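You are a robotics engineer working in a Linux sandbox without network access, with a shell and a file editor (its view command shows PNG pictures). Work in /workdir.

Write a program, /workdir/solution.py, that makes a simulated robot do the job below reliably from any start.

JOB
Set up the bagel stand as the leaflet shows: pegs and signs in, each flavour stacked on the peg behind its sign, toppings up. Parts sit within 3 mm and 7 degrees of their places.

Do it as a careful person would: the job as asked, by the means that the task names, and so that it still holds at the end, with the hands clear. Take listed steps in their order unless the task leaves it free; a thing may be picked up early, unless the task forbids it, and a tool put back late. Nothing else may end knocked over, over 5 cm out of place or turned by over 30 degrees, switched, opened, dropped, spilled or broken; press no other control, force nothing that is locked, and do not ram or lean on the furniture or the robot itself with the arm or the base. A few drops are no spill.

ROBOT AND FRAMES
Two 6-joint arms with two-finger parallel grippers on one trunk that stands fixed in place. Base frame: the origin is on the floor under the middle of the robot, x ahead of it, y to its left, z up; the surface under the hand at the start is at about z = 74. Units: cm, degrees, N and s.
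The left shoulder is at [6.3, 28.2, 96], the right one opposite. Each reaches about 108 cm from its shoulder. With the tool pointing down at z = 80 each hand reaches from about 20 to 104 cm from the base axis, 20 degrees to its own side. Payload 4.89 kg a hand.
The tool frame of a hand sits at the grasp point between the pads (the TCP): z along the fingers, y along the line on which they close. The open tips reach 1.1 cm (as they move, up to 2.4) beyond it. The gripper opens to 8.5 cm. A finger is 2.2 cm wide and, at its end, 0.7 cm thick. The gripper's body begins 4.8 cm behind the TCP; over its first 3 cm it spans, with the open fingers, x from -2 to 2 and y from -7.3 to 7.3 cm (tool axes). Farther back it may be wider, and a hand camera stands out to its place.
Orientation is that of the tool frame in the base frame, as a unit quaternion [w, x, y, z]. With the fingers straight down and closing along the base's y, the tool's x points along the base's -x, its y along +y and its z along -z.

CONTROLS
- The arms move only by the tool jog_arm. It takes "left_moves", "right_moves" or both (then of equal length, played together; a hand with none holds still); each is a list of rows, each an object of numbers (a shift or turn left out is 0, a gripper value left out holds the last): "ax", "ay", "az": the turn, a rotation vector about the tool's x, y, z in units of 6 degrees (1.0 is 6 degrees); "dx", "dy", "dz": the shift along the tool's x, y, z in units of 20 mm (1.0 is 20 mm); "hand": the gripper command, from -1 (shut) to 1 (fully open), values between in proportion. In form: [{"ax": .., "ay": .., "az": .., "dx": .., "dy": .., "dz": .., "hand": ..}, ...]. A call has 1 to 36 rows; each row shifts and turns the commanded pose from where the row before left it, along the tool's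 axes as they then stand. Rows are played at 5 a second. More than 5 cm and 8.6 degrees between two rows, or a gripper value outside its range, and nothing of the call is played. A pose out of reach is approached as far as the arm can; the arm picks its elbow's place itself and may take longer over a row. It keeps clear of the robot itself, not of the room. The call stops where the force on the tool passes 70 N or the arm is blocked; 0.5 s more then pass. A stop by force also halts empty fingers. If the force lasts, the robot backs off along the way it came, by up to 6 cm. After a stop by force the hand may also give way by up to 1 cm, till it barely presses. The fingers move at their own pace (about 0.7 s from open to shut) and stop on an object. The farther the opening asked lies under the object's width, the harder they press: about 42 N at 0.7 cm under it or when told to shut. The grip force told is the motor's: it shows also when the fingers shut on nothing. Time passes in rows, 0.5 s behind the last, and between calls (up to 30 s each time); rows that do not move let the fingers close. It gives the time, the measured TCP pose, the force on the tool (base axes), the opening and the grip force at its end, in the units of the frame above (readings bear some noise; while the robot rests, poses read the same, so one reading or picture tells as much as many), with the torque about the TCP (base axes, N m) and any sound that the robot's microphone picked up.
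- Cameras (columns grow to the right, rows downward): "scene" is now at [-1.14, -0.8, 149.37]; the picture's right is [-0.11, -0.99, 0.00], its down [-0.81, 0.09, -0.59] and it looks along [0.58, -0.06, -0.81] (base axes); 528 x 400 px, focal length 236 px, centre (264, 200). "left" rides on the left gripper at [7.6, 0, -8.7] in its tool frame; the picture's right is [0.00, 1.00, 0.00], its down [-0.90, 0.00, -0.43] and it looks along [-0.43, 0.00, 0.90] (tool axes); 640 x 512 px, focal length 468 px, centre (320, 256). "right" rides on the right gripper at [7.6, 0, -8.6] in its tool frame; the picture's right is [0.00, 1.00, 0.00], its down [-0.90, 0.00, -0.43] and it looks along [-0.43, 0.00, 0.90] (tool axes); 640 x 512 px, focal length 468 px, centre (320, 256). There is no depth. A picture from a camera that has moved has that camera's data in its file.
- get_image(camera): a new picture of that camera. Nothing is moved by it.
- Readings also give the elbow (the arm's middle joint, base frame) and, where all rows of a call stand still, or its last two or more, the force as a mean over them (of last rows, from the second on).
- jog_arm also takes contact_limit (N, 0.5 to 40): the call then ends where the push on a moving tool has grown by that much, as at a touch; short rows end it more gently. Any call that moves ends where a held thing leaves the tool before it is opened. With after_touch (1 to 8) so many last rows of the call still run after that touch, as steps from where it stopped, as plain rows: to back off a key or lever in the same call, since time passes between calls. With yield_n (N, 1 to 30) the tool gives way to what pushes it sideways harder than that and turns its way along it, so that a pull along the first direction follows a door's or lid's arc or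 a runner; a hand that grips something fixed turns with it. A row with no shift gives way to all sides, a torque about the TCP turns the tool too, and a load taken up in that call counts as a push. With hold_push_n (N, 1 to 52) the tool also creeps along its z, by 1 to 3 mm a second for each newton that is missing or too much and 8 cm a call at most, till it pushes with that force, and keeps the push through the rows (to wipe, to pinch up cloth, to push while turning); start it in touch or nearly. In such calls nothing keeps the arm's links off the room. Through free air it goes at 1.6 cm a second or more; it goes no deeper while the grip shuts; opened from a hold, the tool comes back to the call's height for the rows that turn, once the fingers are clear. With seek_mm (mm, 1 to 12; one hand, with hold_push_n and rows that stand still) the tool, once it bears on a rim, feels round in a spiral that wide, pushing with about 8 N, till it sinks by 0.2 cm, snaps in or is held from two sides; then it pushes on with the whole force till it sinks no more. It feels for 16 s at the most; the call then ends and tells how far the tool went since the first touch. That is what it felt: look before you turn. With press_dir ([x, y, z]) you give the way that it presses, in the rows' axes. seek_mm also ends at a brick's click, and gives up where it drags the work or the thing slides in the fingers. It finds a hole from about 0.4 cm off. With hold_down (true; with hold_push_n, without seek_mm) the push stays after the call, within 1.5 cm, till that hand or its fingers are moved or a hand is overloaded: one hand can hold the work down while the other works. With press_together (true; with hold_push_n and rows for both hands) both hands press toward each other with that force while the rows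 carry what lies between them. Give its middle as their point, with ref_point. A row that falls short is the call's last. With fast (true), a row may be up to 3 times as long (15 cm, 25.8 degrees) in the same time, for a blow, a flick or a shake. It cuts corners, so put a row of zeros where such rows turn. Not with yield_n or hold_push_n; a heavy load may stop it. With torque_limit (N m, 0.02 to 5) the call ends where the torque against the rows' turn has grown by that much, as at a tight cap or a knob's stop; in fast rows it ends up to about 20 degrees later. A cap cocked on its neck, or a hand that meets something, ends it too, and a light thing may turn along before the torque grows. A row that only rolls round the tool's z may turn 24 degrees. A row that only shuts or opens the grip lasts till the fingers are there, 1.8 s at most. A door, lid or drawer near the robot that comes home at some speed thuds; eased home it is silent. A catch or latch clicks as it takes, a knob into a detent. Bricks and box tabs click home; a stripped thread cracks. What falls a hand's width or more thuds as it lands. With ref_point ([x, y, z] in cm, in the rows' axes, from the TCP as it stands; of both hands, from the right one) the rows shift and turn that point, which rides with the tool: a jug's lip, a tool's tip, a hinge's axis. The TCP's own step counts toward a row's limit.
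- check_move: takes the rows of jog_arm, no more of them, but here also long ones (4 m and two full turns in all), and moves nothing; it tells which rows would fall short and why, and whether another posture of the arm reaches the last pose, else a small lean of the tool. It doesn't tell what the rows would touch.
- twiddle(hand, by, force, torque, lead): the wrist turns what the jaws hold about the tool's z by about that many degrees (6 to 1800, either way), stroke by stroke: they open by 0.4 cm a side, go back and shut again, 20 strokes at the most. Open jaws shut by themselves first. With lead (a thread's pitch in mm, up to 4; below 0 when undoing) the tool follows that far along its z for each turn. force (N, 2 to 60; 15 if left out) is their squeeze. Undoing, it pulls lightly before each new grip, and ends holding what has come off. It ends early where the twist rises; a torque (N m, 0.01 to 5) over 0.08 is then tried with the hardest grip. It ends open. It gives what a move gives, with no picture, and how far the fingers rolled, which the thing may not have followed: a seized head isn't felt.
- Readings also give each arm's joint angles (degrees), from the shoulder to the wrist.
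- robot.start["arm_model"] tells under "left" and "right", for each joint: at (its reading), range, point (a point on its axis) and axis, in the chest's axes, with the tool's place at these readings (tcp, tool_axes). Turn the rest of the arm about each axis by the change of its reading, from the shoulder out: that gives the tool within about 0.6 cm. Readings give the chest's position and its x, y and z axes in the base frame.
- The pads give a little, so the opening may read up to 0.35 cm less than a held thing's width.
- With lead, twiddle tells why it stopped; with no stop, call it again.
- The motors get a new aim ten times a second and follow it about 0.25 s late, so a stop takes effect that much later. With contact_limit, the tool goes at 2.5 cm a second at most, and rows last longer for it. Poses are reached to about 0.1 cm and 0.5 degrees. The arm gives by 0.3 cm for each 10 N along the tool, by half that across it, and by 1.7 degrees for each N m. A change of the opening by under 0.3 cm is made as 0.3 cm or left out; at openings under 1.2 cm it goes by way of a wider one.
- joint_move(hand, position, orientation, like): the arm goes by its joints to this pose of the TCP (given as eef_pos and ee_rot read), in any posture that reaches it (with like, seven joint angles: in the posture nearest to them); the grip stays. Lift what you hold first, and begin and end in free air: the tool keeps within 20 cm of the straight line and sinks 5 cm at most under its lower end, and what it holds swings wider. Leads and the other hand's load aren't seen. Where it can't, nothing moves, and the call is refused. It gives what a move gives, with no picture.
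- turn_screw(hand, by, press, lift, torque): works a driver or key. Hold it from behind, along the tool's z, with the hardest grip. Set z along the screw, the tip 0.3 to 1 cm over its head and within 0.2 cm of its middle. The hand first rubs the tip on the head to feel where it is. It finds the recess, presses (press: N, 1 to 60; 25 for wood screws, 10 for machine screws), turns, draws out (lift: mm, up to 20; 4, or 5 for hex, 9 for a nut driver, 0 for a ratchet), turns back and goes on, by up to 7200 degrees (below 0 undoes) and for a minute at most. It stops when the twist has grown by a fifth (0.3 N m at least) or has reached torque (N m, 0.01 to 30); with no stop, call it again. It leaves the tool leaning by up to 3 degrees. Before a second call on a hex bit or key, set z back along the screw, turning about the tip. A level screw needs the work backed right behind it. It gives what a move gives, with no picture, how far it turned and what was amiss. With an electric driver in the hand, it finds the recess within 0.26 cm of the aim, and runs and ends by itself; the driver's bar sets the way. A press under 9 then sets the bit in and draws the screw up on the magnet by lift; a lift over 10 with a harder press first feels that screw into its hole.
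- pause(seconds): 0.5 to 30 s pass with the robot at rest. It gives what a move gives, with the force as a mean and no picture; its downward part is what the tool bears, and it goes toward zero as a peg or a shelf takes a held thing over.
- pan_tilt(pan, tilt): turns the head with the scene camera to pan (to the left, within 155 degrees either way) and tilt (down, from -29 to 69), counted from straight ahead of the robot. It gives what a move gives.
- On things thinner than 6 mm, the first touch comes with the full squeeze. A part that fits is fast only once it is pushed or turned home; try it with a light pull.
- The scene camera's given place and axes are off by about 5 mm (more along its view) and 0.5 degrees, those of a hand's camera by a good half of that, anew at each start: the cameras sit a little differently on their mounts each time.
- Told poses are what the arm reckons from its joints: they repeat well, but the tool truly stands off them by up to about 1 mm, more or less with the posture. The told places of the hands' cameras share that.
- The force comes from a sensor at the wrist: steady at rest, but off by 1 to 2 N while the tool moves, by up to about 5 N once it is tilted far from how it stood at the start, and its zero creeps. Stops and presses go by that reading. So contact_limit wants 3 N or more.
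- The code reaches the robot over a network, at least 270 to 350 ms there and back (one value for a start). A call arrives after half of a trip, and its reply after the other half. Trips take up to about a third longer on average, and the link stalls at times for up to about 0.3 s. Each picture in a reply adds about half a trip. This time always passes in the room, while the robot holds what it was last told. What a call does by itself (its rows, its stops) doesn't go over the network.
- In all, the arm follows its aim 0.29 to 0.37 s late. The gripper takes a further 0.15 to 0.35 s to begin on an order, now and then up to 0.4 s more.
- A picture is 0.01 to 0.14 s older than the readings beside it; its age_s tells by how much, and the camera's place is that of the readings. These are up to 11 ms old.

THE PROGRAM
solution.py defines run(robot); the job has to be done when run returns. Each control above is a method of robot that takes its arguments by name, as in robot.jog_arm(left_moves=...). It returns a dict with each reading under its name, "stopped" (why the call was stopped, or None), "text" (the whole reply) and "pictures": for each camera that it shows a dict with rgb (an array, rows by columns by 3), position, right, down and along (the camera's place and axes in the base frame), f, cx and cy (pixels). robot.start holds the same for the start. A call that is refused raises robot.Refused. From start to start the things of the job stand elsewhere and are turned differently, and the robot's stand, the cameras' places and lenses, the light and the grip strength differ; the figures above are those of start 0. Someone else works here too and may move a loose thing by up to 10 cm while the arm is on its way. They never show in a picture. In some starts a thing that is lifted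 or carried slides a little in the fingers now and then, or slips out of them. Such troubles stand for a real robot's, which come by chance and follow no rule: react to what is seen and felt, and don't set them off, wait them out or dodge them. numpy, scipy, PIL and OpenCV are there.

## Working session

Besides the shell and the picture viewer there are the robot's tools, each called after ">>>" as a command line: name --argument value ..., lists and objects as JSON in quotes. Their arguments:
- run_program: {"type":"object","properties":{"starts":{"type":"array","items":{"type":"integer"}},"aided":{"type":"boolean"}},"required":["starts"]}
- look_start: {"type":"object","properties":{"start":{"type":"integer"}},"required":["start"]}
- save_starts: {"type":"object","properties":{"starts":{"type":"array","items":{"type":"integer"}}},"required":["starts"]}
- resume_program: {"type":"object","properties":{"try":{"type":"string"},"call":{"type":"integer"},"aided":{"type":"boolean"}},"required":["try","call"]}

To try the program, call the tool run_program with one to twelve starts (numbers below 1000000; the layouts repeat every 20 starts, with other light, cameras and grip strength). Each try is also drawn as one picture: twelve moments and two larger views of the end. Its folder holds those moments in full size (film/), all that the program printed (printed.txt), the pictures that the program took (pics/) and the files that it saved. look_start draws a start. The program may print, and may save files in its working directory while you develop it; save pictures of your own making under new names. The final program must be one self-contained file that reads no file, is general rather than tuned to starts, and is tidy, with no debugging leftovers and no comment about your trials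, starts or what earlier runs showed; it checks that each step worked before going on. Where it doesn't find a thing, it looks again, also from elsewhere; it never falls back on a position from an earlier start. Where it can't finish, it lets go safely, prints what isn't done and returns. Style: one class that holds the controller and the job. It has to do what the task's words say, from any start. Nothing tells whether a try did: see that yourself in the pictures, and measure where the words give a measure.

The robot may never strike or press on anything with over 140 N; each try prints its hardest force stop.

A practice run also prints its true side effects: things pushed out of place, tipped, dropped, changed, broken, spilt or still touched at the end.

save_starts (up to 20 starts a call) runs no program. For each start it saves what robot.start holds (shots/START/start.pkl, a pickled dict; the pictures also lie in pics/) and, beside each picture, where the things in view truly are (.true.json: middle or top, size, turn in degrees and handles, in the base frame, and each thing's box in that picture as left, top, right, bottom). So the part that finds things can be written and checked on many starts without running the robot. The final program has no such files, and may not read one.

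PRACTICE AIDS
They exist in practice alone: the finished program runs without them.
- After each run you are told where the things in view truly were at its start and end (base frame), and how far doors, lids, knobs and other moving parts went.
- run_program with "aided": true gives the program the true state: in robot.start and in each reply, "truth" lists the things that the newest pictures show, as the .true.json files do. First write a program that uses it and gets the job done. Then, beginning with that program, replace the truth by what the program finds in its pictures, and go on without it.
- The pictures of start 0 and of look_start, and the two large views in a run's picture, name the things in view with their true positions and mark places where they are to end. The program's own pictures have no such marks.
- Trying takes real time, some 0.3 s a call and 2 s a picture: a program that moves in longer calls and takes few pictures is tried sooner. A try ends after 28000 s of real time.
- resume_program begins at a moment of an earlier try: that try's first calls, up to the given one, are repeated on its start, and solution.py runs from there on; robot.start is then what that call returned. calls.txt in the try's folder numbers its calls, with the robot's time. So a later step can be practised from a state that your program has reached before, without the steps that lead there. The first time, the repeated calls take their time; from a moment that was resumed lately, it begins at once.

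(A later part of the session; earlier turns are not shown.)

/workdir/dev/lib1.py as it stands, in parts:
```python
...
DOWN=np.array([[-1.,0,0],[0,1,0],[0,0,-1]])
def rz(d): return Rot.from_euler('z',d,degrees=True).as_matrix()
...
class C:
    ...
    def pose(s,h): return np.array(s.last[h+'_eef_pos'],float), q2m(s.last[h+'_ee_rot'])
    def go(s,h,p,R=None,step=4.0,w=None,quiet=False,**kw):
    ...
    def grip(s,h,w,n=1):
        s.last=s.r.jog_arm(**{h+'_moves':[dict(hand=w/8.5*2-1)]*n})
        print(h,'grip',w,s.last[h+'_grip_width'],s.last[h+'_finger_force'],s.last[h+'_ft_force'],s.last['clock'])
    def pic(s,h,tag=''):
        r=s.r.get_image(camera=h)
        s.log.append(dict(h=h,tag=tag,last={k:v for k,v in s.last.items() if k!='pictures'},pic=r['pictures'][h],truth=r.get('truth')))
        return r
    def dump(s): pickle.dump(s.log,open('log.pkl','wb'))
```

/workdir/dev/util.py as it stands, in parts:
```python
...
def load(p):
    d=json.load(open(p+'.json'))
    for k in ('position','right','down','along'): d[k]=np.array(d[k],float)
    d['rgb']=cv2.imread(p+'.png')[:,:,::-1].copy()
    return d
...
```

```bash
cd /workdir; grep -v '^left_\|^right_\|^chest\|^head\|^clock' runs/005_start0/printed.txt | cut -c1-150 | head -64; cat > dev/sheet.py <<'E'
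import pickle,sys,cv2,numpy as np
log=pickle.load(open(sys.argv[1]+'/log.pkl','rb'))
idx=[int(a) for a in sys.argv[2].split(',')]
sc=float(sys.argv[3]) if len(sys.argv)>3 else .8
ims=[]
for i in idx:
    im=cv2.rotate(log[i]['pic']['rgb'][:,:,::-1].copy(),cv2.ROTATE_180)
    cv2.putText(im,f"{i} {log[i].get('tag','')}",(5,500),0,.8,(0,255,255),2); ims.append(cv2.resize(im,None,fx=sc,fy=sc,interpolation=cv2.INTER_AREA if sc<1 else cv2.INTER_CUBIC))
n=min(len(ims),max(1,int(1600/ims[0].shape[1])))
while len(ims)%n: ims.append(ims[0]*0)
cv2.imwrite('/workdir/view/s.png',np.vstack([np.hstack(ims[i:i+n]) for i in range(0,len(ims),n)]))
E
python3 dev/sheet.py runs/005_start0 0,2,3,4,5,7
```

```text
left go [ 50.  45. 110.] err [ 0.   -0.02  0.01] [ 0.23 -0.11 -0.11] None 1.8 F [0.2, -0.3, -0.1] w 8.52 0.0 []
right go [ 50. -20. 100.] err [-0.03 -0.02 -0.07] [ 0.11 -0.11  0.  ] None 4.0 F [0.0, 0.4, -0.1] w 8.52 0.0 []
size 0.07
right go [ 50.01 -20.01 100.07] err [-0.02 -0.03  0.  ] [0. 0. 0.] None 5.2 F [0.1, 0.6, -0.5] w 8.52 0.0 []
right go [ 50.02 -20.07 100.11] err [-0.03  0.03 -0.04] [0. 0. 0.] None 6.5 F [-0.2, 0.4, -0.2] w 8.52 0.0 []
right go [ 50.08 -20.03 100.08] err [ 0.03 -0.04 -0.02] [0. 0. 0.] None 7.7 F [-0.6, 0.9, -0.2] w 8.52 0.1 []
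right go [ 50.01 -20.06 100.08] err [-0.03  0.04 -0.  ] [0. 0. 0.] None 8.9 F [-0.4, 0.9, -0.2] w 8.52 0.1 []
right go [ 49.95 -20.07 100.05] err [0.04 0.05 0.03] [0. 0. 0.] None 10.1 F [-0.5, 0.9, 0.2] w 8.52 0.0 []
size 0.12
right go [ 49.86 -20.14 100.01] err [ 0.01  0.01 -0.04] [0. 0. 0.] None 11.2 F [-0.1, 0.9, 0.1] w 8.52 0.0 []
right go [ 49.9  -20.03  99.99] err [ 0.01 -0.   -0.  ] [0. 0. 0.] None 12.4 F [-0.1, 0.9, 0.4] w 8.52 0.1 []
right go [ 50.01 -20.08 100.02] err [-0.03  0.04 -0.06] [0. 0. 0.] None 13.6 F [-0.1, 0.7, -0.3] w 8.52 0.0 []
right go [ 50.1  -20.07  99.95] err [-0.   -0.    0.02] [0. 0. 0.] None 14.8 F [-0.8, 0.7, 0.3] w 8.52 0.1 []
right go [ 50.   -20.12  99.97] err [-0.02 -0.03  0.01] [0. 0. 0.] None 15.9 F [-0.2, 0.4, -0.2] w 8.52 0.1 []
size 0.2
right go [ 49.8  -20.16  99.94] err [-0.03  0.04 -0.1 ] [0. 0. 0.] None 17.1 F [-0.3, -0.2, -0.1] w 8.52 0.1 []
right go [ 49.96 -20.1  100.04] err [ 0.04 -0.03 -0.02] [0. 0. 0.] None 18.3 F [-0.3, 0.5, -0.4] w 8.52 0.0 []
right go [ 49.84 -20.12 100.2 ] err [0.   0.01 0.01] [0. 0. 0.] None 19.5 F [-0.5, 0.7, -0.8] w 8.52 0.1 []
right go [ 49.96 -20.22 100.32] err [ 0.   -0.04 -0.01] [0. 0. 0.] None 20.7 F [-0.5, 0.3, 0.0] w 8.52 0.1 []
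right go [ 50.13 -20.13 100.35] err [ 0.02 -0.01 -0.04] [0. 0. 0.] None 21.8 F [-0.8, 0.1, -0.1] w 8.52 0.1 []
size 0.4
right go [ 50.08 -19.89 100.67] err [-0.02 -0.04 -0.07] [0. 0. 0.] None 23.0 F [-0.5, 0.0, -0.4] w 8.52 0.0 []
right go [ 50.39 -19.66 100.73] err [ 0.01  0.02 -0.02] [0. 0. 0.] None 24.2 F [-1.0, 0.3, 0.1] w 8.52 0.1 []
right go [ 50.04 -19.66 100.92] err [-0.02  0.04 -0.03] [0. 0. 0.] None 25.3 F [-0.8, 0.8, -0.2] w 8.52 0.0 []
right go [ 49.68 -19.55 101.05] err [ 0.03 -0.01 -0.06] [0. 0. 0.] None 26.6 F [-0.1, 0.4, -0.4] w 8.52 0.1 []
right go [ 49.86 -19.86 100.87] err [ 0.02 -0.03 -0.05] [0. 0. 0.] None 27.8 F [-0.2, 1.1, -0.2] w 8.52 0.0 []
size 1
right go [ 50.07 -19.31 100.06] err [-0.03 -0.03 -0.01] [0. 0. 0.] None 29.0 F [-0.3, 0.7, 0.3] w 8.52 0.1 []
right go [ 50.83 -19.82 100.46] err [-0.02 -0.01  0.  ] [0. 0. 0.] None 30.2 F [-0.7, 0.6, -1.0] w 8.52 0.1 []
right go [ 50.1  -20.43 100.17] err [ 0.02  0.04 -0.02] [0. 0. 0.] None 31.4 F [-0.2, 0.8, -0.5] w 8.52 0.0 []
right go [ 49.14 -20.41 100.46] err [-0.01  0.02 -0.03] [0. 0. 0.] None 32.5 F [0.2, 0.9, 0.1] w 8.52 0.0 []
right go [ 48.68 -20.12  99.62] err [-0.05  0.01 -0.03] [0. 0. 0.] None 33.8 F [-0.1, 0.8, 0.1] w 8.52 0.0 []
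size 3
right go [ 50.94 -18.99  98.02] err [-0.   -0.02 -0.07] [0.11 0.11 0.  ] None 35.0 F [-0.3, 0.6, -0.4] w 8.52 0.0 []
right go [ 50.87 -21.97  97.74] err [ 0.01  0.   -0.04] [-0.11  0.    0.  ] None 36.1 F [-1.0, 0.6, 0.0] w 8.52 0.1 []
right go [ 52.31 -21.11 100.22] err [-0.01 -0.02 -0.05] [0. 0. 0.] None 37.3 F [-0.5, 0.2, -0.6] w 8.52 0.1 []
right go [ 49.82 -19.88 101.36] err [-0.   -0.07 -0.07] [ 0.11 -0.11  0.  ] None 38.5 F [-1.1, -0.2, 0.9] w 8.52 0.1 []
right go [ 48.1  -18.88  99.11] err [-0.04 -0.03 -0.03] [0.11 0.   0.  ] None 39.7 F [-0.7, 0.6, 0.2] w 8.52 0.1 []
size 10
right go [ 49.84 -28.38  99.11] err [-0.02  0.05 -0.01] [-0.23  0.    0.  ] None 41.3 F [-0.9, 0.8, 0.0] w 8.52 0.0 []
right go [ 44.14 -26.44  99.11] err [-0.03  0.   -0.04] [ 0.11 -0.11  0.  ] None 42.7 F [-0.3, -0.1, -0.1] w 8.52 0.0 []
right go [ 43.05 -22.47  99.11] err [ 0.   -0.02 -0.04] [0.11 0.   0.  ] None 44.1 F [-0.3, 0.6, -0.4] w 8.52 0.1 []
right go [ 50.89 -25.28  99.11] err [ 0.04 -0.04 -0.01] [0.   0.11 0.  ] None 45.6 F [-0.2, 0.5, 0.0] w 8.52 0.1 []
right go [ 52.06 -17.57  99.11] err [-0.02  0.   -0.04] [0.23 0.   0.  ] None 47.1 F [-0.6, 0.5, 0.1] w 8.52 0.0 []
right go [65.1  4.5 98. ] err [ 0.02  0.01 -0.05] [0.45 0.25 0.1 ] None 49.5 F [-0.5, 0.9, 0.2] w 4.05 0.1 []
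right go [65.1  4.5 88.8] err [ 0.05  0.02 -0.07] [0.34 0.24 0.1 ] None 51.1 F [-0.8, 0.8, 0.0] w 4.05 0.1 []
right go [65.1  4.5 81.8] err [ 0.   -0.02 -0.04] [0.23 0.12 0.1 ] None 54.0 F [-0.6, 0.2, 0.4] w 4.05 0.1 []
right grip 0 1.2 41.8 [-0.6, 1.2, 0.9] 56.2
right go [65.1  4.5 84.8] err [ 0.02 -0.01 -0.09] [0.23 0.12 0.1 ] None 58.8 F [0.0, -0.2, -0.5] w 1.2 41.8 []
right go [65.1  4.5 94.8] err [ 0.04 -0.02 -0.07] [0.23 0.12 0.1 ] None 60.5 F [-1.2, 0.5, -0.6] w 1.2 42.2 []
[('short peg', [65.7, -4.5, 79.2], -86.0, 0), ('long peg', [66.4, -13.5, 80.2], -86.0, 0), ('short peg', [65.1, 4.4, 92.2], -86.0, 0)]
right go [50.27  3.   94.8 ] err [ 0.02 -0.03 -0.05] [ 0.12 -0.11  0.1 ] None 62.7 F [-0.3, 0.6, -0.4] w 1.2 41.5 []
right go [50.27  3.   84.8 ] err [-0.04  0.04 -0.07] [ 0.12 -0.11  0.1 ] None 64.2 F [-0.3, 0.1, -0.2] w 1.2 41.7 []
[('short peg', [65.7, -4.5, 79.2], -86.0, 0), ('long peg', [66.4, -13.5, 80.2], -86.0, 0), ('short peg', [50.3, 3.0, 82.1], -86.0, 0)]
right go [50.27  3.   81.2 ] err [0.02 0.05 2.57] [ 0.12 -0.11  0.1 ] stopped in row 7 (right hand): the force on the tool changed by as much as was a
right joints allow a turn about the tool's z of: [140.0, -200.0]
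stopped in row 7 (right hand): the force on the tool changed by as much as was asked; the commanded pose now lies on the row's line, as far along as t
[('short peg', [65.7, -4.5, 79.2], -86.0, 0), ('long peg', [66.4, -13.5, 80.2], -86.0, 0), ('short peg', [50.3, 3.0, 81.2], -86.0, 0)]
right go [50.29  3.05 82.77] err [0.02 0.02 1.  ] [0. 0. 0.] stopped in row 7 (right hand): the force on the tool changed by as much as was asked; the
[('short peg', [65.7, -4.5, 79.2], -86.0, 0), ('long peg', [66.4, -13.5, 80.2], -86.0, 0), ('short peg', [50.3, 3.0, 81.2], -86.0, 0)]
right grip 4 4.05 0.2 [-0.2, 0.2, 0.6] 72.4
right go [50.27  3.   90.8 ] err [-0.03 -0.06 -0.02] [0. 0. 0.] None 74.0 F [0.0, 0.2, 0.0] w 4.05 0.1 []
[('short peg', [65.7, -4.5, 79.2], -86.0, 0), ('long peg', [66.4, -13.5, 80.2], -86.0, 0), ('short peg', [45.4, 3.6, 77.2], -96.0, 90)]
right go [65.7 -4.5 98. ] err [-0.01 -0.07 -0.08] [-0.    0.11 -0.01] None 76.4 F [-0.9, 0.2, 0.3] w 4.05 0.0 []
```

View /workdir/view/s.png

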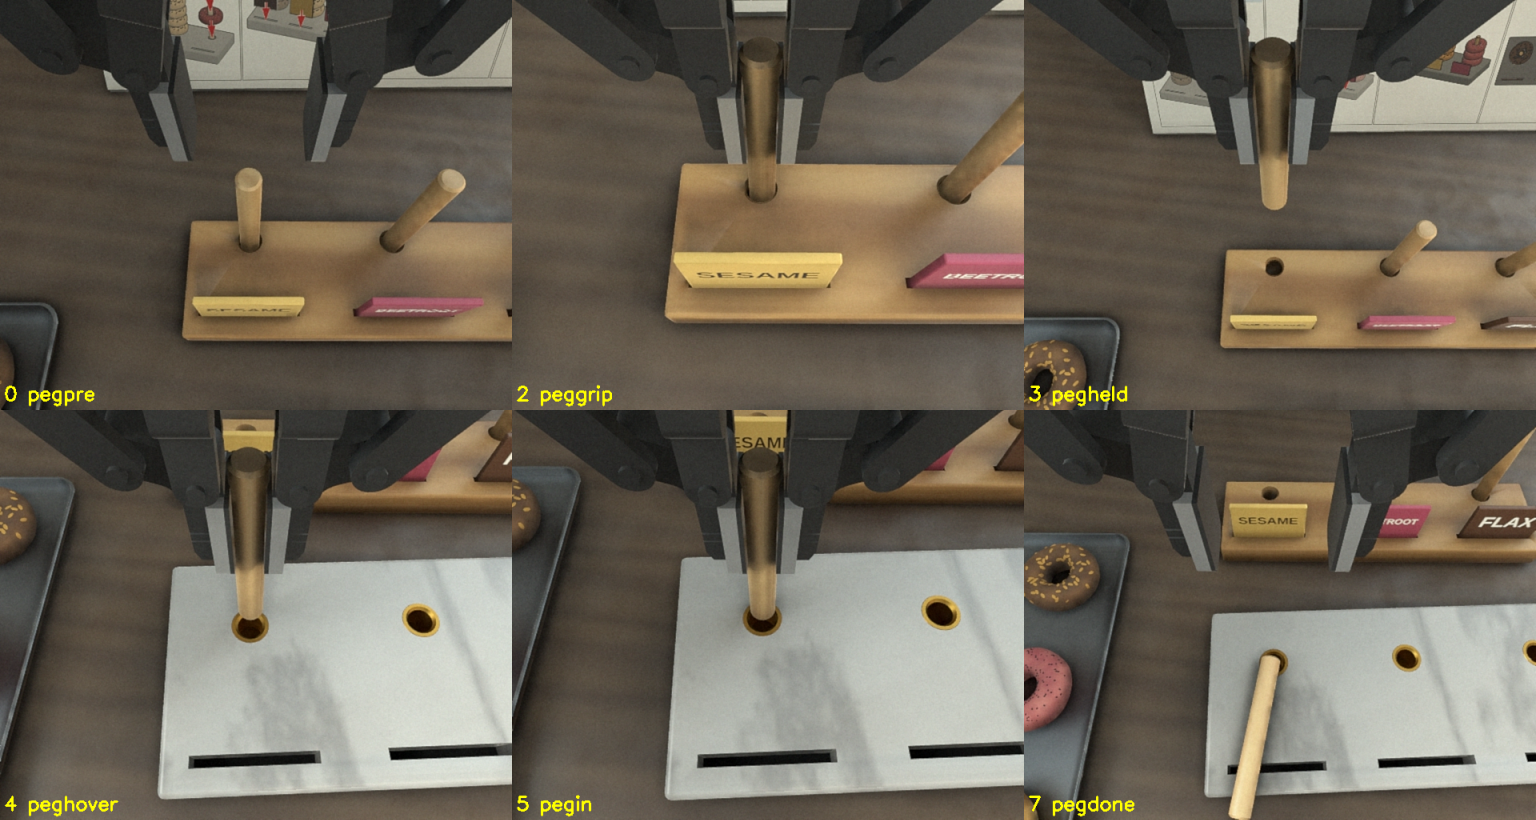

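```bash
cd /workdir; cat dev/lib1.py > solution.py; cat >> solution.py <<'E'
def run(robot):
    c=C(robot)
    things=robot.start['truth']
    b=[t for t in things if 'base' in t['name']][0]
    B=np.array(b['centre']); B[2]=76.6; RB=rz(-83.65)
    c.go('left',[50,45,110],DOWN)
    h='right'
    def show(r,name):
        print('    ',[(t['name'],t['centre'],t['yaw'],t['tilt']) for t in r['truth'] if name in t['name']])
    pegs=sorted([t for t in things if 'peg' in t['name']],key=lambda t:-t['centre'][1])
    for t,i,off in zip(pegs,(-1,1,0),(0,0.15,-0.25)):
        L=t['size'][2]; G=np.array(t['centre']); top=G+[0,0,L/2]
        R=rz(t['yaw']+90)@DOWN
        c.go(h,[top[0],top[1],98],R,w=4,quiet=True)
        c.go(h,top+[0,0,5],R,quiet=True)
        c.go(h,top+[0,0,-2],R,step=1)
        c.grip(h,0)
        c.go(h,top+[0,0,1],step=.5); c.go(h,top+[0,0,11],quiet=True)
        H=B+RB@np.array([i*8.8+off,2.0,0])
        c.go(h,H+[0,0,L-2+11],quiet=True); c.go(h,H+[0,0,L-2+1]); show(c.pic(h,'peghover'),'peg')
        c.go(h,H+[0,0,L-2-2.6],step=.25,contact_limit=8); show(c.pic(h,'pegin'),'peg')
        c.go(h,c.aim[h][0]-[0,0,1.0],step=.15,contact_limit=20); show(c.pic(h,'pegin'),'peg')
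        c.go(h,c.aim[h][0]-[0,0,1.5],step=.15,contact_limit=30); show(c.pic(h,'pegin'),'peg')
        c.grip(h,4); c.go(h,H+[0,0,L+5]); show(c.pic(h,'pegdone'),'peg')
    bag=[t for t in things if 'bagel' in t['name'] and t['centre'][1]<0]
    for k,t in enumerate(bag):
        G=np.array(t['centre']); R=rz(30)@DOWN
        c.go(h,[G[0],G[1],92],R,w=6.6,quiet=True); c.pic(h,'bagpre')
        c.go(h,G+[0,0,5],quiet=True); c.go(h,G+[0,0,1.4],step=.5,contact_limit=5)
        c.grip(h,5.25,3)
        c.go(h,G+[0,0,4],step=1); c.go(h,[G[0],G[1],92]); show(c.pic(h,'bagheld'),t['name'])
        H=B+RB@np.array([0,2.0,0])
        c.go(h,[H[0],H[1],94],rz(60)@DOWN); show(c.pic(h,'bagover'),t['name'])
        c.go(h,[H[0],H[1],89]); show(c.pic(h,'bagover'),t['name'])
        c.go(h,[H[0],H[1],76.6+2.4+2*k],step=.5,contact_limit=4); show(c.pic(h,'bagdown'),t['name'])
        c.grip(h,6.6); show(c.pic(h,'bagrel'),t['name'])
        c.go(h,[H[0],H[1],92]); show(c.pic(h,'bagdone'),'bagel')
    for name,i in (('flax',-1),('sesame',0),('beetroot',1)):
        t=[t for t in things if t['name']==name+' sign'][0]
        G=np.array(t['centre']); R=rz(t['yaw']+90)@DOWN
        c.go(h,[G[0],G[1],93],R,w=6.8,quiet=True); c.go(h,[G[0],G[1],85],quiet=True); c.pic(h,'signpre')
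        c.go(h,[G[0],G[1],79.5],step=.5,contact_limit=5); c.pic(h,'signat')
        c.grip(h,5.3,3); show(c.pic(h,'signgrip'),name+' sign')
        c.go(h,[G[0],G[1],83],step=.5); c.go(h,[G[0],G[1],94]); show(c.pic(h,'signheld'),name+' sign')
        H=B+RB@np.array([i*8.8,-4.4,0])
        c.go(h,[H[0],H[1],94],RB@rz(90)@DOWN); c.go(h,[H[0],H[1],83.5]); show(c.pic(h,'signover'),name+' sign')
        c.go(h,[H[0],H[1],82.0]); show(c.pic(h,'signover'),name+' sign')
        c.go(h,[H[0],H[1],78.9],step=.25,contact_limit=6); show(c.pic(h,'signin'),name+' sign')
        if c.aim[h][0][2]>81:
            c.last=robot.jog_arm(right_moves=[dict(dz=0)]*3,hold_push_n=8,seek_mm=3); print(c.last['text'].split('tilt')[1]); c.aim[h]=c.pose(h); print(c.aim[h][0]-H)
            show(c.pic(h,'signseek'),name+' sign')
        c.go(h,c.aim[h][0]-[0,0,1],step=.15,contact_limit=20); show(c.pic(h,'signin'),name+' sign')
        c.grip(h,6.8); c.go(h,[H[0],H[1],93]); show(c.pic(h,'signdone'),name+' sign')
    c.dump()
E
```

```text
(no output)
```

>>> run_program --starts '[0]' --aided true

```text
start 0: the program ran to its end; ended at 296 s after 195 calls; force stops 0; side effects: none; picture: runs/006_start0/film.png
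truly, at the start (base frame, cm): marble stand base middle [48.8, -6.0, 75.3], turned -84.0 degrees; short peg middle [65.7, -4.5, 79.2], turned -86.0 degrees; flax sign middle [62.0, -13.8, 76.9], turned -86.0 degrees; flax bagel middle [55.9, 19.8, 75.4], turned -86.0 degrees; flax bagel middle [42.3, 26.7, 75.4], turned -16.0 degrees; flax bagel middle [64.8, -27.9, 75.4], turned 62.0 degrees; long peg middle [66.4, -13.5, 80.2], turned -86.0 degrees; sesame sign middle [60.7, 4.2, 76.9], turned -86.0 degrees; sesame bagel middle [38.5, 18.5, 75.4], turned -61.0 degrees; sesame bagel middle [50.9, 27.4, 75.4], turned 9.0 degrees; sesame bagel middle [56.3, -29.9, 75.4], turned 87.0 degrees; sesame bagel middle [53.6, -38.4, 75.4], turned 157.0 degrees; short peg middle [65.1, 4.5, 79.2], turned -86.0 degrees; beetroot sign middle [61.4, -4.8, 76.9], turned -86.0 degrees; beetroot bagel middle [47.2, 19.2, 75.4], turned -36.0 degrees; beetroot bagel middle [47.7, -31.6, 75.4], turned 42.0 degrees
truly, at the end (base frame, cm): marble stand base middle [48.8, -6.0, 75.3], turned -84.0 degrees; short peg middle [51.8, -14.6, 79.6], turned -86.0 degrees; flax sign middle [43.4, 2.2, 77.3], turned -84.0 degrees; flax bagel middle [55.9, 19.8, 75.4], turned -86.0 degrees; flax bagel middle [42.3, 26.7, 75.4], turned -16.0 degrees; flax bagel middle [50.8, -5.6, 77.6], turned 92.0 degrees; long peg middle [50.8, -5.8, 80.6], turned -100.0 degrees; sesame sign middle [44.5, -6.5, 77.3], turned -84.0 degrees; sesame bagel middle [38.5, 18.5, 75.4], turned -61.0 degrees; sesame bagel middle [50.9, 27.4, 75.4], turned 9.0 degrees; sesame bagel middle [50.8, -5.9, 79.6], turned 115.0 degrees; sesame bagel middle [50.7, -5.9, 81.6], turned -174.0 degrees; short peg middle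 [49.8, 3.0, 79.6], turned -86.0 degrees; beetroot sign middle [45.4, -15.3, 77.3], turned -84.0 degrees; beetroot bagel middle [47.2, 19.2, 75.4], turned -36.0 degrees; beetroot bagel middle [50.8, -5.8, 83.6], turned 73.0 degrees
ed; the commanded pose now lies on the row's line, as far along as the tool got 253.7 F [-0.6, 0.3, 1.4] w 5.61 20.1 []
     [('sesame sign', [44.5, -6.5, 77.3], -84.0, 1)]
right go [44.39 -6.47 78.97] err [ 0.04 -0.03  0.66] [ 0.02 -0.34  0.  ] None 256.6 F [-1.5, -2.1, 16.7] w 5.61 20.7 []
     [('sesame sign', [44.5, -6.5, 77.3], -84.0, 0)]
right grip 6.8 6.81 0.0 [-0.9, 0.4, 0.3] 259.1
right go [44.43 -6.49 93.  ] err [-0.13 -0.01  0.05] [ 0.02 -0.34  0.  ] None 260.9 F [-0.6, 0.0, -0.1] w 6.81 0.0 []
     [('sesame sign', [44.5, -6.5, 77.3], -84.0, 0)]
right go [61.4 -4.8 79.5] err [-0.05 -0.05  0.01] [ 0.   -0.11  0.1 ] None 268.4 F [-0.5, 0.5, 0.4] w 6.81 0.0 []
right grip 5.3 5.61 19.9 [-0.3, 0.5, 0.7] 271.1
     [('beetroot sign', [61.4, -4.9, 76.9], -86.0, 0)]
right go [61.4 -4.8 83. ] err [-0.07 -0.04  0.02] [ 0.   -0.11  0.1 ] None 274.0 F [-0.5, 0.4, -0.3] w 5.61 19.9 []
right go [61.4 -4.8 94. ] err [-0.12 -0.04  0.03] [ 0.   -0.11  0.1 ] None 275.6 F [-0.3, 0.5, -0.3] w 5.61 20.3 []
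     [('beetroot sign', [61.3, -4.9, 91.4], -86.0, 0)]
right go [ 45.4  -15.23  94.  ] err [-0.09 -0.09  0.03] [0.11 0.12 0.28] None 278.1 F [-0.9, 0.3, 0.1] w 5.61 20.8 []
right go [ 45.4  -15.23  83.5 ] err [-0.12 -0.04  0.08] [0.11 0.12 0.28] None 279.7 F [-0.3, 0.7, 0.4] w 5.61 20.3 []
     [('beetroot sign', [45.3, -15.3, 80.9], -84.0, 0)]
right go [ 45.4  -15.23  82.  ] err [-0.05 -0.04  0.06] [0.11 0.12 0.28] None 281.4 F [-0.6, 0.7, 0.2] w 5.61 20.3 []
     [('beetroot sign', [45.3, -15.3, 79.4], -84.0, 0)]
right go [ 45.4  -15.23  78.9 ] err [-0.07 -0.02  2.65] [0.11 0.12 0.28] stopped in row 4 (right hand): the force on the tool changed by as much as was asked; the commanded pose now lies on the row's line, as far along as the tool got 283.5 F [-0.6, 0.3, 1.0] w 5.61 20.7 []
     [('beetroot sign', [45.3, -15.3, 78.9], -84.0, 0)]
: [-6.1, 54.2]
stopped in row 3 (right hand): it sank and bears again, or is held from two sides; the commanded pose is now the measured one
[ 0.03971055 -0.0373423   3.34      ]
     [('beetroot sign', [45.4, -15.3, 77.3], -84.0, 0)]
right go [ 45.44 -15.27  78.94] err [0.12 0.03 0.7 ] [ 0.02 -0.34  0.11] None 290.4 F [-1.5, -1.1, 16.9] w 5.61 20.8 []
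     [('beetroot sign', [45.5, -15.3, 77.3], -84.0, 2)]
right grip 6.8 6.81 0.1 [-0.5, 0.8, 0.2] 293.0
right go [ 45.4  -15.23  93.  ] err [ 0.02  0.   -0.02] [-0.12  0.11  0.12] None 294.9 F [-0.7, 0.5, -0.2] w 6.81 0.1 []
     [('beetroot sign', [45.4, -15.3, 77.3], -84.0, 0)]
```

```bash
cd /workdir; cat runs/006_start0/printed.txt | sed 's/the force on the tool changed by as much as was asked; the commanded pose now lies on the row.s line, as far along as the tool got/TOUCH/; s/right //; s/ \[\]$//; s/ bagel//g' | cut -c1-220
```

```text
left go [ 50.  45. 110.] err [ 0.   -0.02  0.01] [ 0.23 -0.11 -0.11] None 1.8 F [0.2, -0.3, -0.1] w 8.52 0.0
go [65.1  4.5 81.8] err [ 0.03 -0.03 -0.07] [ 0.11  0.   -0.01] None 8.8 F [-0.5, 0.4, 0.4] w 4.05 0.2
grip 0 1.2 41.8 [-0.9, 1.2, 0.5] 10.6
go [65.1  4.5 84.8] err [ 0.04 -0.01 -0.1 ] [ 0.11  0.   -0.01] None 12.8 F [-0.9, 0.4, -0.3] w 1.2 42.1
go [49.81  2.97 84.8 ] err [-0.    0.01 -0.07] [ 0.11  0.   -0.01] None 17.8 F [-0.6, 0.6, 0.0] w 1.2 42.0
     [('short peg', [65.7, -4.5, 79.2], -86.0, 0), ('long peg', [66.4, -13.5, 80.2], -86.0, 0), ('short peg', [49.8, 2.9, 82.2], -86.0, 0)]
go [49.81  2.97 81.2 ] err [0.01 0.01 0.93] [ 0.11  0.   -0.01] stopped in row 14 (right hand): TOUCH 21.9 F [-0.8, 0.7, 0.5] w 1.2 41.8
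     [('short peg', [65.7, -4.5, 79.2], -86.0, 0), ('long peg', [66.4, -13.5, 80.2], -86.0, 0), ('short peg', [49.8, 2.9, 79.6], -86.0, 0)]
go [49.82  2.98 81.13] err [0.06 0.06 1.01] [ 0.   -0.11  0.  ] stopped in row 7 (right hand): TOUCH 24.9 F [-0.4, 0.8, 1.7] w 1.2 41.7
     [('short peg', [65.7, -4.5, 79.2], -86.0, 0), ('long peg', [66.4, -13.5, 80.2], -86.0, 0), ('short peg', [49.9, 3.0, 79.6], -86.0, 1)]
go [49.88  3.04 80.64] err [0.14 0.01 1.32] [-0.1  -0.46  0.  ] None 28.4 F [-1.7, -1.3, 28.7] w 1.2 41.9
     [('short peg', [65.7, -4.5, 79.2], -86.0, 0), ('long peg', [66.4, -13.5, 80.2], -86.0, 0), ('short peg', [50.0, 3.0, 79.6], -86.0, 2)]
grip 4 4.05 0.1 [-0.3, 0.6, 0.0] 31.6
go [49.81  2.97 90.8 ] err [-0.07 -0.13 -0.01] [-0.23 -0.12  0.  ] None 33.1 F [-0.9, 0.7, -0.5] w 4.05 0.0
     [('short peg', [65.7, -4.5, 79.2], -86.0, 0), ('long peg', [66.4, -13.5, 80.2], -86.0, 0), ('short peg', [49.8, 3.0, 79.6], -86.0, 0)]
go [65.7 -4.5 81.8] err [-0.07 -0.11 -0.1 ] [-0.    0.11 -0.01] None 39.6 F [-0.5, 0.5, 0.7] w 4.05 0.1
grip 0 1.2 41.5 [-0.3, 2.0, 1.1] 41.4
go [65.7 -4.5 84.8] err [-0.06 -0.13 -0.08] [ 0.    0.   -0.01] None 43.6 F [-0.1, 0.8, -0.4] w 1.2 41.9
go [ 51.78 -14.67  84.8 ] err [-0.08 -0.07 -0.03] [ 0.    0.   -0.01] None 48.7 F [-0.2, 0.0, 0.2] w 1.2 41.6
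     [('short peg', [51.8, -14.9, 82.2], -86.0, 0), ('long peg', [66.4, -13.6, 80.2], -86.0, 0), ('short peg', [49.8, 3.0, 79.6], -86.0, 0)]
go [ 51.78 -14.67  81.2 ] err [-0.07 -0.01  2.32] [-0.68 -0.14 -0.01] stopped in row 8 (right hand): TOUCH 51.7 F [-1.0, 2.9, 1.3] w 1.2 41.5
     [('short peg', [51.8, -14.7, 81.0], -86.0, 1), ('long peg', [66.4, -13.6, 80.2], -86.0, 0), ('short peg', [49.8, 3.0, 79.6], -86.0, 0)]
go [ 51.71 -14.68  82.52] err [-0.01  0.01  0.16] [-0.12  0.11  0.  ] None 54.5 F [-2.0, 5.6, 2.6] w 1.2 41.9
     [('short peg', [51.8, -14.7, 80.2], -86.0, 1), ('long peg', [66.4, -13.6, 80.2], -86.0, 0), ('short peg', [49.8, 3.0, 79.6], -86.0, 0)]
go [ 51.71 -14.68  81.02] err [0.06 0.04 1.06] [0. 0. 0.] None 58.0 F [-4.3, 4.4, 24.1] w 1.2 41.8
     [('short peg', [51.9, -14.6, 79.6], -86.0, 1), ('long peg', [66.4, -13.6, 80.2], -86.0, 0), ('short peg', [49.8, 3.0, 79.6], -86.0, 0)]
grip 4 4.05 0.1 [-0.5, -0.1, 0.0] 61.1
go [ 51.78 -14.67  90.8 ] err [ 0.01 -0.04  0.08] [ 0.34  0.01 -0.  ] None 62.7 F [-0.9, 0.3, -0.2] w 4.05 0.1
     [('short peg', [51.8, -14.6, 79.6], -86.0, 0), ('long peg', [66.4, -13.6, 80.2], -86.0, 0), ('short peg', [49.8, 3.0, 79.6], -86.0, 0)]
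go [ 66.4 -13.5  83.8] err [ 0.03 -0.13 -0.01] [ 0.79  0.26 -0.13] None 69.0 F [-0.8, 0.8, 0.5] w 4.05 0.1
grip 0 1.2 41.8 [-0.4, 1.0, 0.3] 70.8
go [ 66.4 -13.5  86.8] err [ 0.04 -0.08 -0.06] [ 0.79  0.26 -0.13] None 73.0 F [-0.4, 0.4, -0.6] w 1.2 41.8
go [50.76 -5.53 86.8 ] err [ 0.04 -0.04 -0.07] [ 0.79  0.26 -0.13] None 78.3 F [-0.7, 0.7, 0.7] w 1.2 41.6
     [('short peg', [51.8, -14.6, 79.6], -86.0, 0), ('long peg', [50.7, -5.7, 83.1], -101.0, 1), ('short peg', [49.8, 3.0, 79.6], -86.0, 0)]
go [50.76 -5.53 83.2 ] err [ 0.07 -0.04  0.99] [ 0.79  0.26 -0.13] stopped in row 14 (right hand): TOUCH 82.4 F [-0.2, 0.3, 1.7] w 1.2 42.2
     [('short peg', [51.8, -14.6, 79.6], -86.0, 0), ('long peg', [50.8, -5.7, 80.6], -101.0, 1), ('short peg', [49.8, 3.0, 79.6], -86.0, 0)]
go [50.83 -5.57 83.19] err [0.03 0.01 1.  ] [0. 0. 0.] stopped in row 7 (right hand): TOUCH 85.5 F [0.2, 0.8, 1.5] w 1.2 42.1
     [('short peg', [51.8, -14.6, 79.6], -86.0, 0), ('long peg', [50.8, -5.7, 80.6], -101.0, 1), ('short peg', [49.8, 3.0, 79.6], -86.0, 0)]
go [50.86 -5.56 82.69] err [0.1  0.03 1.46] [ 0.13 -0.34  0.  ] stopped in row 10 (right hand): TOUCH 88.9 F [2.2, 0.1, 1.9] w 1.2 41.6
     [('short peg', [51.8, -14.6, 79.6], -86.0, 0), ('long peg', [50.9, -5.7, 80.6], -100.0, 2), ('short peg', [49.8, 3.0, 79.6], -86.0, 0)]
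grip 4 4.05 0.1 [-0.2, 0.6, 0.3] 91.2
go [50.76 -5.53 92.8 ] err [-0.06 -0.09 -0.02] [-0.13  0.45 -0.  ] None 92.8 F [-0.8, 0.2, -0.3] w 4.05 0.1
     [('short peg', [51.8, -14.6, 79.6], -86.0, 0), ('long peg', [50.8, -5.8, 80.6], -100.0, 0), ('short peg', [49.8, 3.0, 79.6], -86.0, 0)]
go [ 64.8 -27.9  76.8] err [-0.27 -0.1  -0.23] [-0.53  0.21  0.2 ] None 100.3 F [-0.8, 0.4, 0.3] w 6.63 0.1
grip 5.25 5.4 3.7 [-0.9, 0.7, 0.9] 102.3
go [ 64.8 -27.9  79.4] err [-0.27 -0.08 -0.24] [-0.53  0.21  0.2 ] None 103.8 F [-0.2, 0.7, -0.6] w 5.4 4.4
go [ 64.8 -27.9  92. ] err [-0.13 -0.12 -0.19] [-0.39  0.13  0.2 ] None 105.6 F [-0.6, 0.6, -0.4] w 5.4 4.0
     [('flax', [55.9, 19.8, 75.4], -86.0, 0), ('flax', [42.3, 26.7, 75.4], -16.0, 0), ('flax', [64.9, -27.9, 90.6], 62.0, 0)]
go [50.79 -5.78 94.  ] err [-0.15 -0.05 -0.01] [-0.51 -0.03  0.1 ] None 108.4 F [-0.7, 0.0, -0.4] w 5.4 4.2
     [('flax', [55.9, 19.8, 75.4], -86.0, 0), ('flax', [42.3, 26.7, 75.4], -16.0, 0), ('flax', [50.8, -5.7, 92.8], 92.0, 0)]
go [50.79 -5.78 89.  ] err [-0.15 -0.11  0.  ] [-0.45 -0.13  0.1 ] None 110.4 F [-0.2, 0.0, 0.2] w 5.4 4.2
     [('flax', [55.9, 19.8, 75.4], -86.0, 0), ('flax', [42.3, 26.7, 75.4], -16.0, 0), ('flax', [50.8, -5.7, 87.8], 92.0, 0)]
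go [50.79 -5.78 79.  ] err [-0.17 -0.01  2.32] [-0.45 -0.13  0.1 ] stopped in row 18 (right hand): TOUCH 115.2 F [-0.3, 0.5, 0.7] w 5.4 4.0
     [('flax', [55.9, 19.8, 75.4], -86.0, 0), ('flax', [42.3, 26.7, 75.4], -16.0, 0), ('flax', [50.8, -5.6, 80.1], 92.0, 0)]
grip 6.6 6.63 0.2 [-0.5, 0.5, -0.1] 117.3
     [('flax', [55.9, 19.8, 75.4], -86.0, 0), ('flax', [42.3, 26.7, 75.4], -16.0, 0), ('flax', [50.8, -5.6, 77.6], 92.0, 0)]
go [50.79 -5.78 92.  ] err [-0.06 -0.02 -0.01] [0.1  0.06 0.  ] None 119.5 F [-1.0, 0.7, -0.5] w 6.63 0.1
     [('flax', [55.9, 19.8, 75.4], -86.0, 0), ('flax', [42.3, 26.7, 75.4], -16.0, 0), ('flax', [50.8, -5.6, 77.6], 92.0, 0), ('sesame', [38.5, 18.5, 75.4], -61.0, 0), ('sesame', [50.9, 27.4, 75.4], 9.0, 0), ('sesame', [5
go [ 56.3 -29.9  76.8] err [ 0.02 -0.04 -0.  ] [-0.08 -0.14  0.09] None 127.0 F [-0.5, 0.2, 0.0] w 6.63 0.0
grip 5.25 5.28 0.9 [-0.4, 0.2, -0.2] 128.9
go [ 56.3 -29.9  79.4] err [-0.03 -0.04 -0.02] [ 0.03 -0.11  0.09] None 130.6 F [-0.5, 0.5, -0.1] w 5.28 0.8
go [ 56.3 -29.9  92. ] err [-0.01 -0.03  0.01] [ 0.06 -0.22  0.09] None 132.3 F [-0.6, 0.4, -0.9] w 5.28 1.1
     [('sesame', [38.5, 18.5, 75.4], -61.0, 0), ('sesame', [50.9, 27.4, 75.4], 9.0, 0), ('sesame', [56.3, -30.0, 90.6], 86.0, 0), ('sesame', [53.6, -38.4, 75.4], 157.0, 0)]
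go [50.79 -5.78 94.  ] err [-0.1   0.05  0.  ] [-0.06  0.1   0.1 ] None 135.3 F [-0.7, -0.1, 0.3] w 5.28 0.8
     [('sesame', [38.5, 18.5, 75.4], -61.0, 0), ('sesame', [50.9, 27.4, 75.4], 9.0, 0), ('sesame', [50.7, -5.8, 92.6], 116.0, 0), ('sesame', [53.6, -38.4, 75.4], 157.0, 0)]
go [50.79 -5.78 89.  ] err [-0.01 -0.07  0.07] [-0.16  0.04  0.16] None 137.3 F [0.0, 0.7, 0.5] w 5.28 1.7
     [('sesame', [38.5, 18.5, 75.4], -61.0, 0), ('sesame', [50.9, 27.4, 75.4], 9.0, 0), ('sesame', [50.8, -5.9, 87.6], 116.0, 0), ('sesame', [53.6, -38.4, 75.4], 157.0, 0)]
go [50.79 -5.78 81.  ] err [ 0.01 -0.05  0.33] [-0.16  0.04  0.16] stopped in row 16 (right hand): TOUCH 142.2 F [-0.5, 0.5, 1.7] w 5.28 1.9
     [('sesame', [38.5, 18.5, 75.4], -61.0, 0), ('sesame', [50.9, 27.4, 75.4], 9.0, 0), ('sesame', [50.8, -5.9, 80.0], 116.0, 0), ('sesame', [53.6, -38.4, 75.4], 157.0, 0)]
grip 6.6 6.57 0.1 [-0.5, 0.8, 0.7] 144.5
     [('sesame', [38.5, 18.5, 75.4], -61.0, 0), ('sesame', [50.9, 27.4, 75.4], 9.0, 0), ('sesame', [50.8, -5.9, 79.6], 115.0, 0), ('sesame', [53.6, -38.4, 75.4], 157.0, 0)]
go [50.79 -5.78 92.  ] err [-0.06 -0.02  0.  ] [0. 0. 0.] None 146.7 F [-0.3, 0.2, -0.6] w 6.57 0.1
     [('flax', [55.9, 19.8, 75.4], -86.0, 0), ('flax', [42.3, 26.7, 75.4], -16.0, 0), ('flax', [50.8, -5.6, 77.6], 92.0, 0), ('sesame', [38.5, 18.5, 75.4], -61.0, 0), ('sesame', [50.9, 27.4, 75.4], 9.0, 0), ('sesame', [5
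go [ 53.6 -38.4  76.8] err [ 0.1  -0.01  0.02] [ 0.11  0.03 -0.27] None 154.6 F [-0.5, 0.1, 0.4] w 6.57 0.0
grip 5.25 5.28 0.7 [-0.5, 0.0, 0.5] 156.6
go [ 53.6 -38.4  79.4] err [0.05 0.01 0.02] [ 0.11  0.03 -0.27] None 158.2 F [-0.2, -0.2, -0.3] w 5.28 0.9
go [ 53.6 -38.4  92. ] err [-0.03  0.    0.03] [ 0.14 -0.08 -0.27] None 160.0 F [-0.2, 0.9, -0.6] w 5.28 0.5
     [('sesame', [38.5, 18.5, 75.4], -61.0, 0), ('sesame', [50.9, 27.4, 75.4], 9.0, 0), ('sesame', [50.8, -5.9, 79.6], 115.0, 0), ('sesame', [53.5, -38.4, 90.6], 157.0, 0)]
go [50.79 -5.78 94.  ] err [-0.08  0.02 -0.09] [ 0.31 -0.08  0.1 ] None 163.3 F [-0.4, -0.1, -0.1] w 5.28 0.4
     [('sesame', [38.5, 18.5, 75.4], -61.0, 0), ('sesame', [50.9, 27.4, 75.4], 9.0, 0), ('sesame', [50.8, -5.9, 79.6], 115.0, 0), ('sesame', [50.7, -5.9, 92.5], -174.0, 0)]
go [50.79 -5.78 89.  ] err [-0.04  0.03 -0.04] [ 0.27 -0.24  0.1 ] None 165.2 F [-0.3, 0.8, 0.0] w 5.28 0.7
     [('sesame', [38.5, 18.5, 75.4], -61.0, 0), ('sesame', [50.9, 27.4, 75.4], 9.0, 0), ('sesame', [50.8, -5.9, 79.6], 115.0, 0), ('sesame', [50.7, -5.9, 87.5], -174.0, 0)]
go [50.79 -5.78 83.  ] err [-0.05  0.02 -0.04] [ 0.27 -0.24  0.1 ] None 169.0 F [-0.9, 0.1, 0.8] w 5.28 1.3
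     [('sesame', [38.5, 18.5, 75.4], -61.0, 0), ('sesame', [50.9, 27.4, 75.4], 9.0, 0), ('sesame', [50.8, -5.9, 79.6], 115.0, 0), ('sesame', [50.7, -5.9, 81.6], -174.0, 0)]
grip 6.6 6.6 0.2 [-0.8, 0.3, 0.4] 171.1
     [('sesame', [38.5, 18.5, 75.4], -61.0, 0), ('sesame', [50.9, 27.4, 75.4], 9.0, 0), ('sesame', [50.8, -5.9, 79.6], 115.0, 0), ('sesame', [50.7, -5.9, 81.6], -174.0, 0)]
go [50.79 -5.78 92.  ] err [-0.02  0.03 -0.01] [ 0.33 -0.34  0.1 ] None 173.1 F [-0.5, 0.7, 0.3] w 6.6 0.0
     [('flax', [55.9, 19.8, 75.4], -86.0, 0), ('flax', [42.3, 26.7, 75.4], -16.0, 0), ('flax', [50.8, -5.6, 77.6], 92.0, 0), ('sesame', [38.5, 18.5, 75.4], -61.0, 0), ('sesame', [50.9, 27.4, 75.4], 9.0, 0), ('sesame', [5
go [ 47.7 -31.6  76.8] err [ 0.12 -0.01  0.04] [ 0.25 -0.05 -0.13] None 180.6 F [-0.2, 0.6, 0.4] w 6.6 0.2
grip 5.25 5.37 1.8 [-0.5, 0.2, 0.8] 182.6
go [ 47.7 -31.6  79.4] err [ 0.01  0.   -0.01] [ 0.25 -0.05 -0.13] None 184.2 F [-0.2, 0.8, 0.0] w 5.37 2.1
go [ 47.7 -31.6  92. ] err [-0.04  0.   -0.04] [ 0.17 -0.19 -0.13] None 186.1 F [-0.3, 0.1, -0.9] w 5.37 1.5
     [('beetroot', [47.2, 19.2, 75.4], -36.0, 0), ('beetroot', [47.7, -31.6, 90.6], 43.0, 0)]
go [50.79 -5.78 94.  ] err [-0.09  0.03 -0.09] [ 0.16 -0.04 -0.  ] None 188.9 F [-0.7, -0.2, -0.5] w 5.37 1.6
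     [('beetroot', [47.2, 19.2, 75.4], -36.0, 0), ('beetroot', [50.7, -5.8, 92.6], 73.0, 0)]
go [50.79 -5.78 89.  ] err [-0.07 -0.04 -0.06] [ 0.06 -0.1   0.1 ] None 190.7 F [-0.3, 0.9, -0.1] w 5.37 1.6
     [('beetroot', [47.2, 19.2, 75.4], -36.0, 0), ('beetroot', [50.7, -5.9, 87.6], 73.0, 0)]
go [50.79 -5.78 85.  ] err [-0.04 -0.   -0.05] [ 0.06 -0.1   0.1 ] None 193.8 F [0.0, 0.6, 0.8] w 5.37 1.6
     [('beetroot', [47.2, 19.2, 75.4], -36.0, 0), ('beetroot', [50.8, -5.8, 83.6], 73.0, 0)]
grip 6.6 6.63 0.0 [-0.1, 0.6, 1.1] 195.9
     [('beetroot', [47.2, 19.2, 75.4], -36.0, 0), ('beetroot', [50.8, -5.8, 83.6], 73.0, 0)]
go [50.79 -5.78 92.  ] err [-0.02  0.01  0.01] [ 0.21 -0.14  0.1 ] None 197.8 F [-0.6, 0.3, -0.1] w 6.63 0.0
     [('flax', [55.9, 19.8, 75.4], -86.0, 0), ('flax', [42.3, 26.7, 75.4], -16.0, 0), ('flax', [50.8, -5.6, 77.6], 92.0, 0), ('sesame', [38.5, 18.5, 75.4], -61.0, 0), ('sesame', [50.9, 27.4, 75.4], 9.0, 0), ('sesame', [5
go [ 62.  -13.8  79.5] err [0.03 0.02 0.03] [ 0.35 -0.1  -0.24] None 205.8 F [-0.6, 0.6, 0.0] w 6.93 0.1
grip 5.3 5.61 20.6 [-0.9, 0.8, 0.4] 208.5
     [('flax sign', [62.0, -13.8, 76.9], -86.0, 1)]
go [ 62.  -13.8  83. ] err [0.   0.06 0.01] [ 0.35 -0.22 -0.24] None 211.3 F [-0.4, 0.4, -0.3] w 5.61 19.3
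go [ 62.  -13.8  94. ] err [-0.04  0.04  0.06] [ 0.35 -0.22 -0.24] None 213.0 F [-1.1, 0.0, -0.3] w 5.61 20.0
     [('flax sign', [61.9, -13.9, 91.4], -86.0, 1)]
go [43.45  2.26 94.  ] err [-0.09  0.   -0.09] [ 0.13 -0.22 -0.07] None 215.8 F [-1.0, 0.5, 0.2] w 5.61 19.8
go [43.45  2.26 83.5 ] err [-0.01 -0.05 -0.06] [ 0.13 -0.22 -0.07] None 217.5 F [-0.5, 0.5, 0.5] w 5.61 20.0
     [('flax sign', [43.4, 2.1, 80.8], -84.0, 0)]
go [43.45  2.26 82.  ] err [ 0.02 -0.05 -0.02] [ 0.13 -0.22 -0.07] None 219.1 F [0.0, 0.1, 0.3] w 5.61 19.9
     [('flax sign', [43.4, 2.1, 79.3], -84.0, 0)]
go [43.45  2.26 78.9 ] err [ 0.06 -0.02  1.05] [ 0.13 -0.22 -0.19] stopped in row 11 (right hand): TOUCH 222.7 F [0.7, 0.4, 1.7] w 5.61 19.9
     [('flax sign', [43.4, 2.2, 77.3], -84.0, 0)]
go [43.51  2.24 78.95] err [0.01 0.02 0.72] [ 0.01 -0.23  0.11] None 225.6 F [0.2, -1.8, 16.7] w 5.61 21.2
     [('flax sign', [43.5, 2.2, 77.3], -84.0, 0)]
grip 6.8 6.81 0.0 [0.0, 0.7, 0.0] 228.1
go [43.45  2.26 93.  ] err [-0.04  0.    0.01] [ 0.12 -0.11  0.11] None 229.8 F [-0.8, 0.3, 0.0] w 6.81 0.1
     [('flax sign', [43.4, 2.2, 77.3], -84.0, 0)]
go [60.7  4.2 79.5] err [-0.07  0.02  0.03] [-0.12  0.11  0.1 ] None 237.3 F [-0.3, 0.3, 0.4] w 6.81 0.1
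grip 5.3 5.61 20.1 [-0.1, 0.5, 0.6] 240.0
     [('sesame sign', [60.8, 4.1, 76.9], -86.0, 1)]
go [60.7  4.2 83. ] err [-0.08  0.03 -0.05] [-0.12  0.11  0.1 ] None 242.8 F [-0.6, 1.0, 0.0] w 5.61 20.8
go [60.7  4.2 94. ] err [-0.08 -0.05  0.04] [-0.12  0.23  0.1 ] None 244.4 F [-0.2, 0.2, -0.2] w 5.61 20.8
     [('sesame sign', [60.8, 4.1, 91.4], -86.0, 1)]
go [44.43 -6.49 94.  ] err [-0.11 -0.04  0.  ] [0.11 0.12 0.04] None 246.9 F [-0.1, 0.4, 0.3] w 5.61 20.2
go [44.43 -6.49 83.5 ] err [-0.16 -0.03  0.01] [0.11 0.12 0.04] None 248.5 F [-0.2, 0.0, 0.6] w 5.61 20.3
     [('sesame sign', [44.4, -6.5, 80.9], -84.0, 1)]
go [44.43 -6.49 82.  ] err [-0.12  0.01  0.04] [0.11 0.12 0.04] None 250.2 F [-0.1, 0.5, 0.4] w 5.61 19.9
     [('sesame sign', [44.4, -6.5, 79.4], -84.0, 1)]
go [44.43 -6.49 78.9 ] err [-0.04  0.02  1.07] [0.11 0.12 0.04] stopped in row 11 (right hand): TOUCH 253.7 F [-0.6, 0.3, 1.4] w 5.61 20.1
     [('sesame sign', [44.5, -6.5, 77.3], -84.0, 1)]
go [44.39 -6.47 78.97] err [ 0.04 -0.03  0.66] [ 0.02 -0.34  0.  ] None 256.6 F [-1.5, -2.1, 16.7] w 5.61 20.7
     [('sesame sign', [44.5, -6.5, 77.3], -84.0, 0)]
grip 6.8 6.81 0.0 [-0.9, 0.4, 0.3] 259.1
go [44.43 -6.49 93.  ] err [-0.13 -0.01  0.05] [ 0.02 -0.34  0.  ] None 260.9 F [-0.6, 0.0, -0.1] w 6.81 0.0
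     [('sesame sign', [44.5, -6.5, 77.3], -84.0, 0)]
go [61.4 -4.8 79.5] err [-0.05 -0.05  0.01] [ 0.   -0.11  0.1 ] None 268.4 F [-0.5, 0.5, 0.4] w 6.81 0.0
grip 5.3 5.61 19.9 [-0.3, 0.5, 0.7] 271.1
     [('beetroot sign', [61.4, -4.9, 76.9], -86.0, 0)]
go [61.4 -4.8 83. ] err [-0.07 -0.04  0.02] [ 0.   -0.11  0.1 ] None 274.0 F [-0.5, 0.4, -0.3] w 5.61 19.9
go [61.4 -4.8 94. ] err [-0.12 -0.04  0.03] [ 0.   -0.11  0.1 ] None 275.6 F [-0.3, 0.5, -0.3] w 5.61 20.3
     [('beetroot sign', [61.3, -4.9, 91.4], -86.0, 0)]
go [ 45.4  -15.23  94.  ] err [-0.09 -0.09  0.03] [0.11 0.12 0.28] None 278.1 F [-0.9, 0.3, 0.1] w 5.61 20.8
go [ 45.4  -15.23  83.5 ] err [-0.12 -0.04  0.08] [0.11 0.12 0.28] None 279.7 F [-0.3, 0.7, 0.4] w 5.61 20.3
     [('beetroot sign', [45.3, -15.3, 80.9], -84.0, 0)]
go [ 45.4  -15.23  82.  ] err [-0.05 -0.04  0.06] [0.11 0.12 0.28] None 281.4 F [-0.6, 0.7, 0.2] w 5.61 20.3
     [('beetroot sign', [45.3, -15.3, 79.4], -84.0, 0)]
go [ 45.4  -15.23  78.9 ] err [-0.07 -0.02  2.65] [0.11 0.12 0.28] stopped in row 4 (right hand): TOUCH 283.5 F [-0.6, 0.3, 1.0] w 5.61 20.7
     [('beetroot sign', [45.3, -15.3, 78.9], -84.0, 0)]
: [-6.1, 54.2]
stopped in row 3 (hand): it sank and bears again, or is held from two sides; the commanded pose is now the measured one
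[ 0.03971055 -0.0373423   3.34      ]
     [('beetroot sign', [45.4, -15.3, 77.3], -84.0, 0)]
go [ 45.44 -15.27  78.94] err [0.12 0.03 0.7 ] [ 0.02 -0.34  0.11] None 290.4 F [-1.5, -1.1, 16.9] w 5.61 20.8
     [('beetroot sign', [45.5, -15.3, 77.3], -84.0, 2)]
grip 6.8 6.81 0.1 [-0.5, 0.8, 0.2] 293.0
go [ 45.4  -15.23  93.  ] err [ 0.02  0.   -0.02] [-0.12  0.11  0.12] None 294.9 F [-0.7, 0.5, -0.2] w 6.81 0.1
     [('beetroot sign', [45.4, -15.3, 77.3], -84.0, 0)]
```

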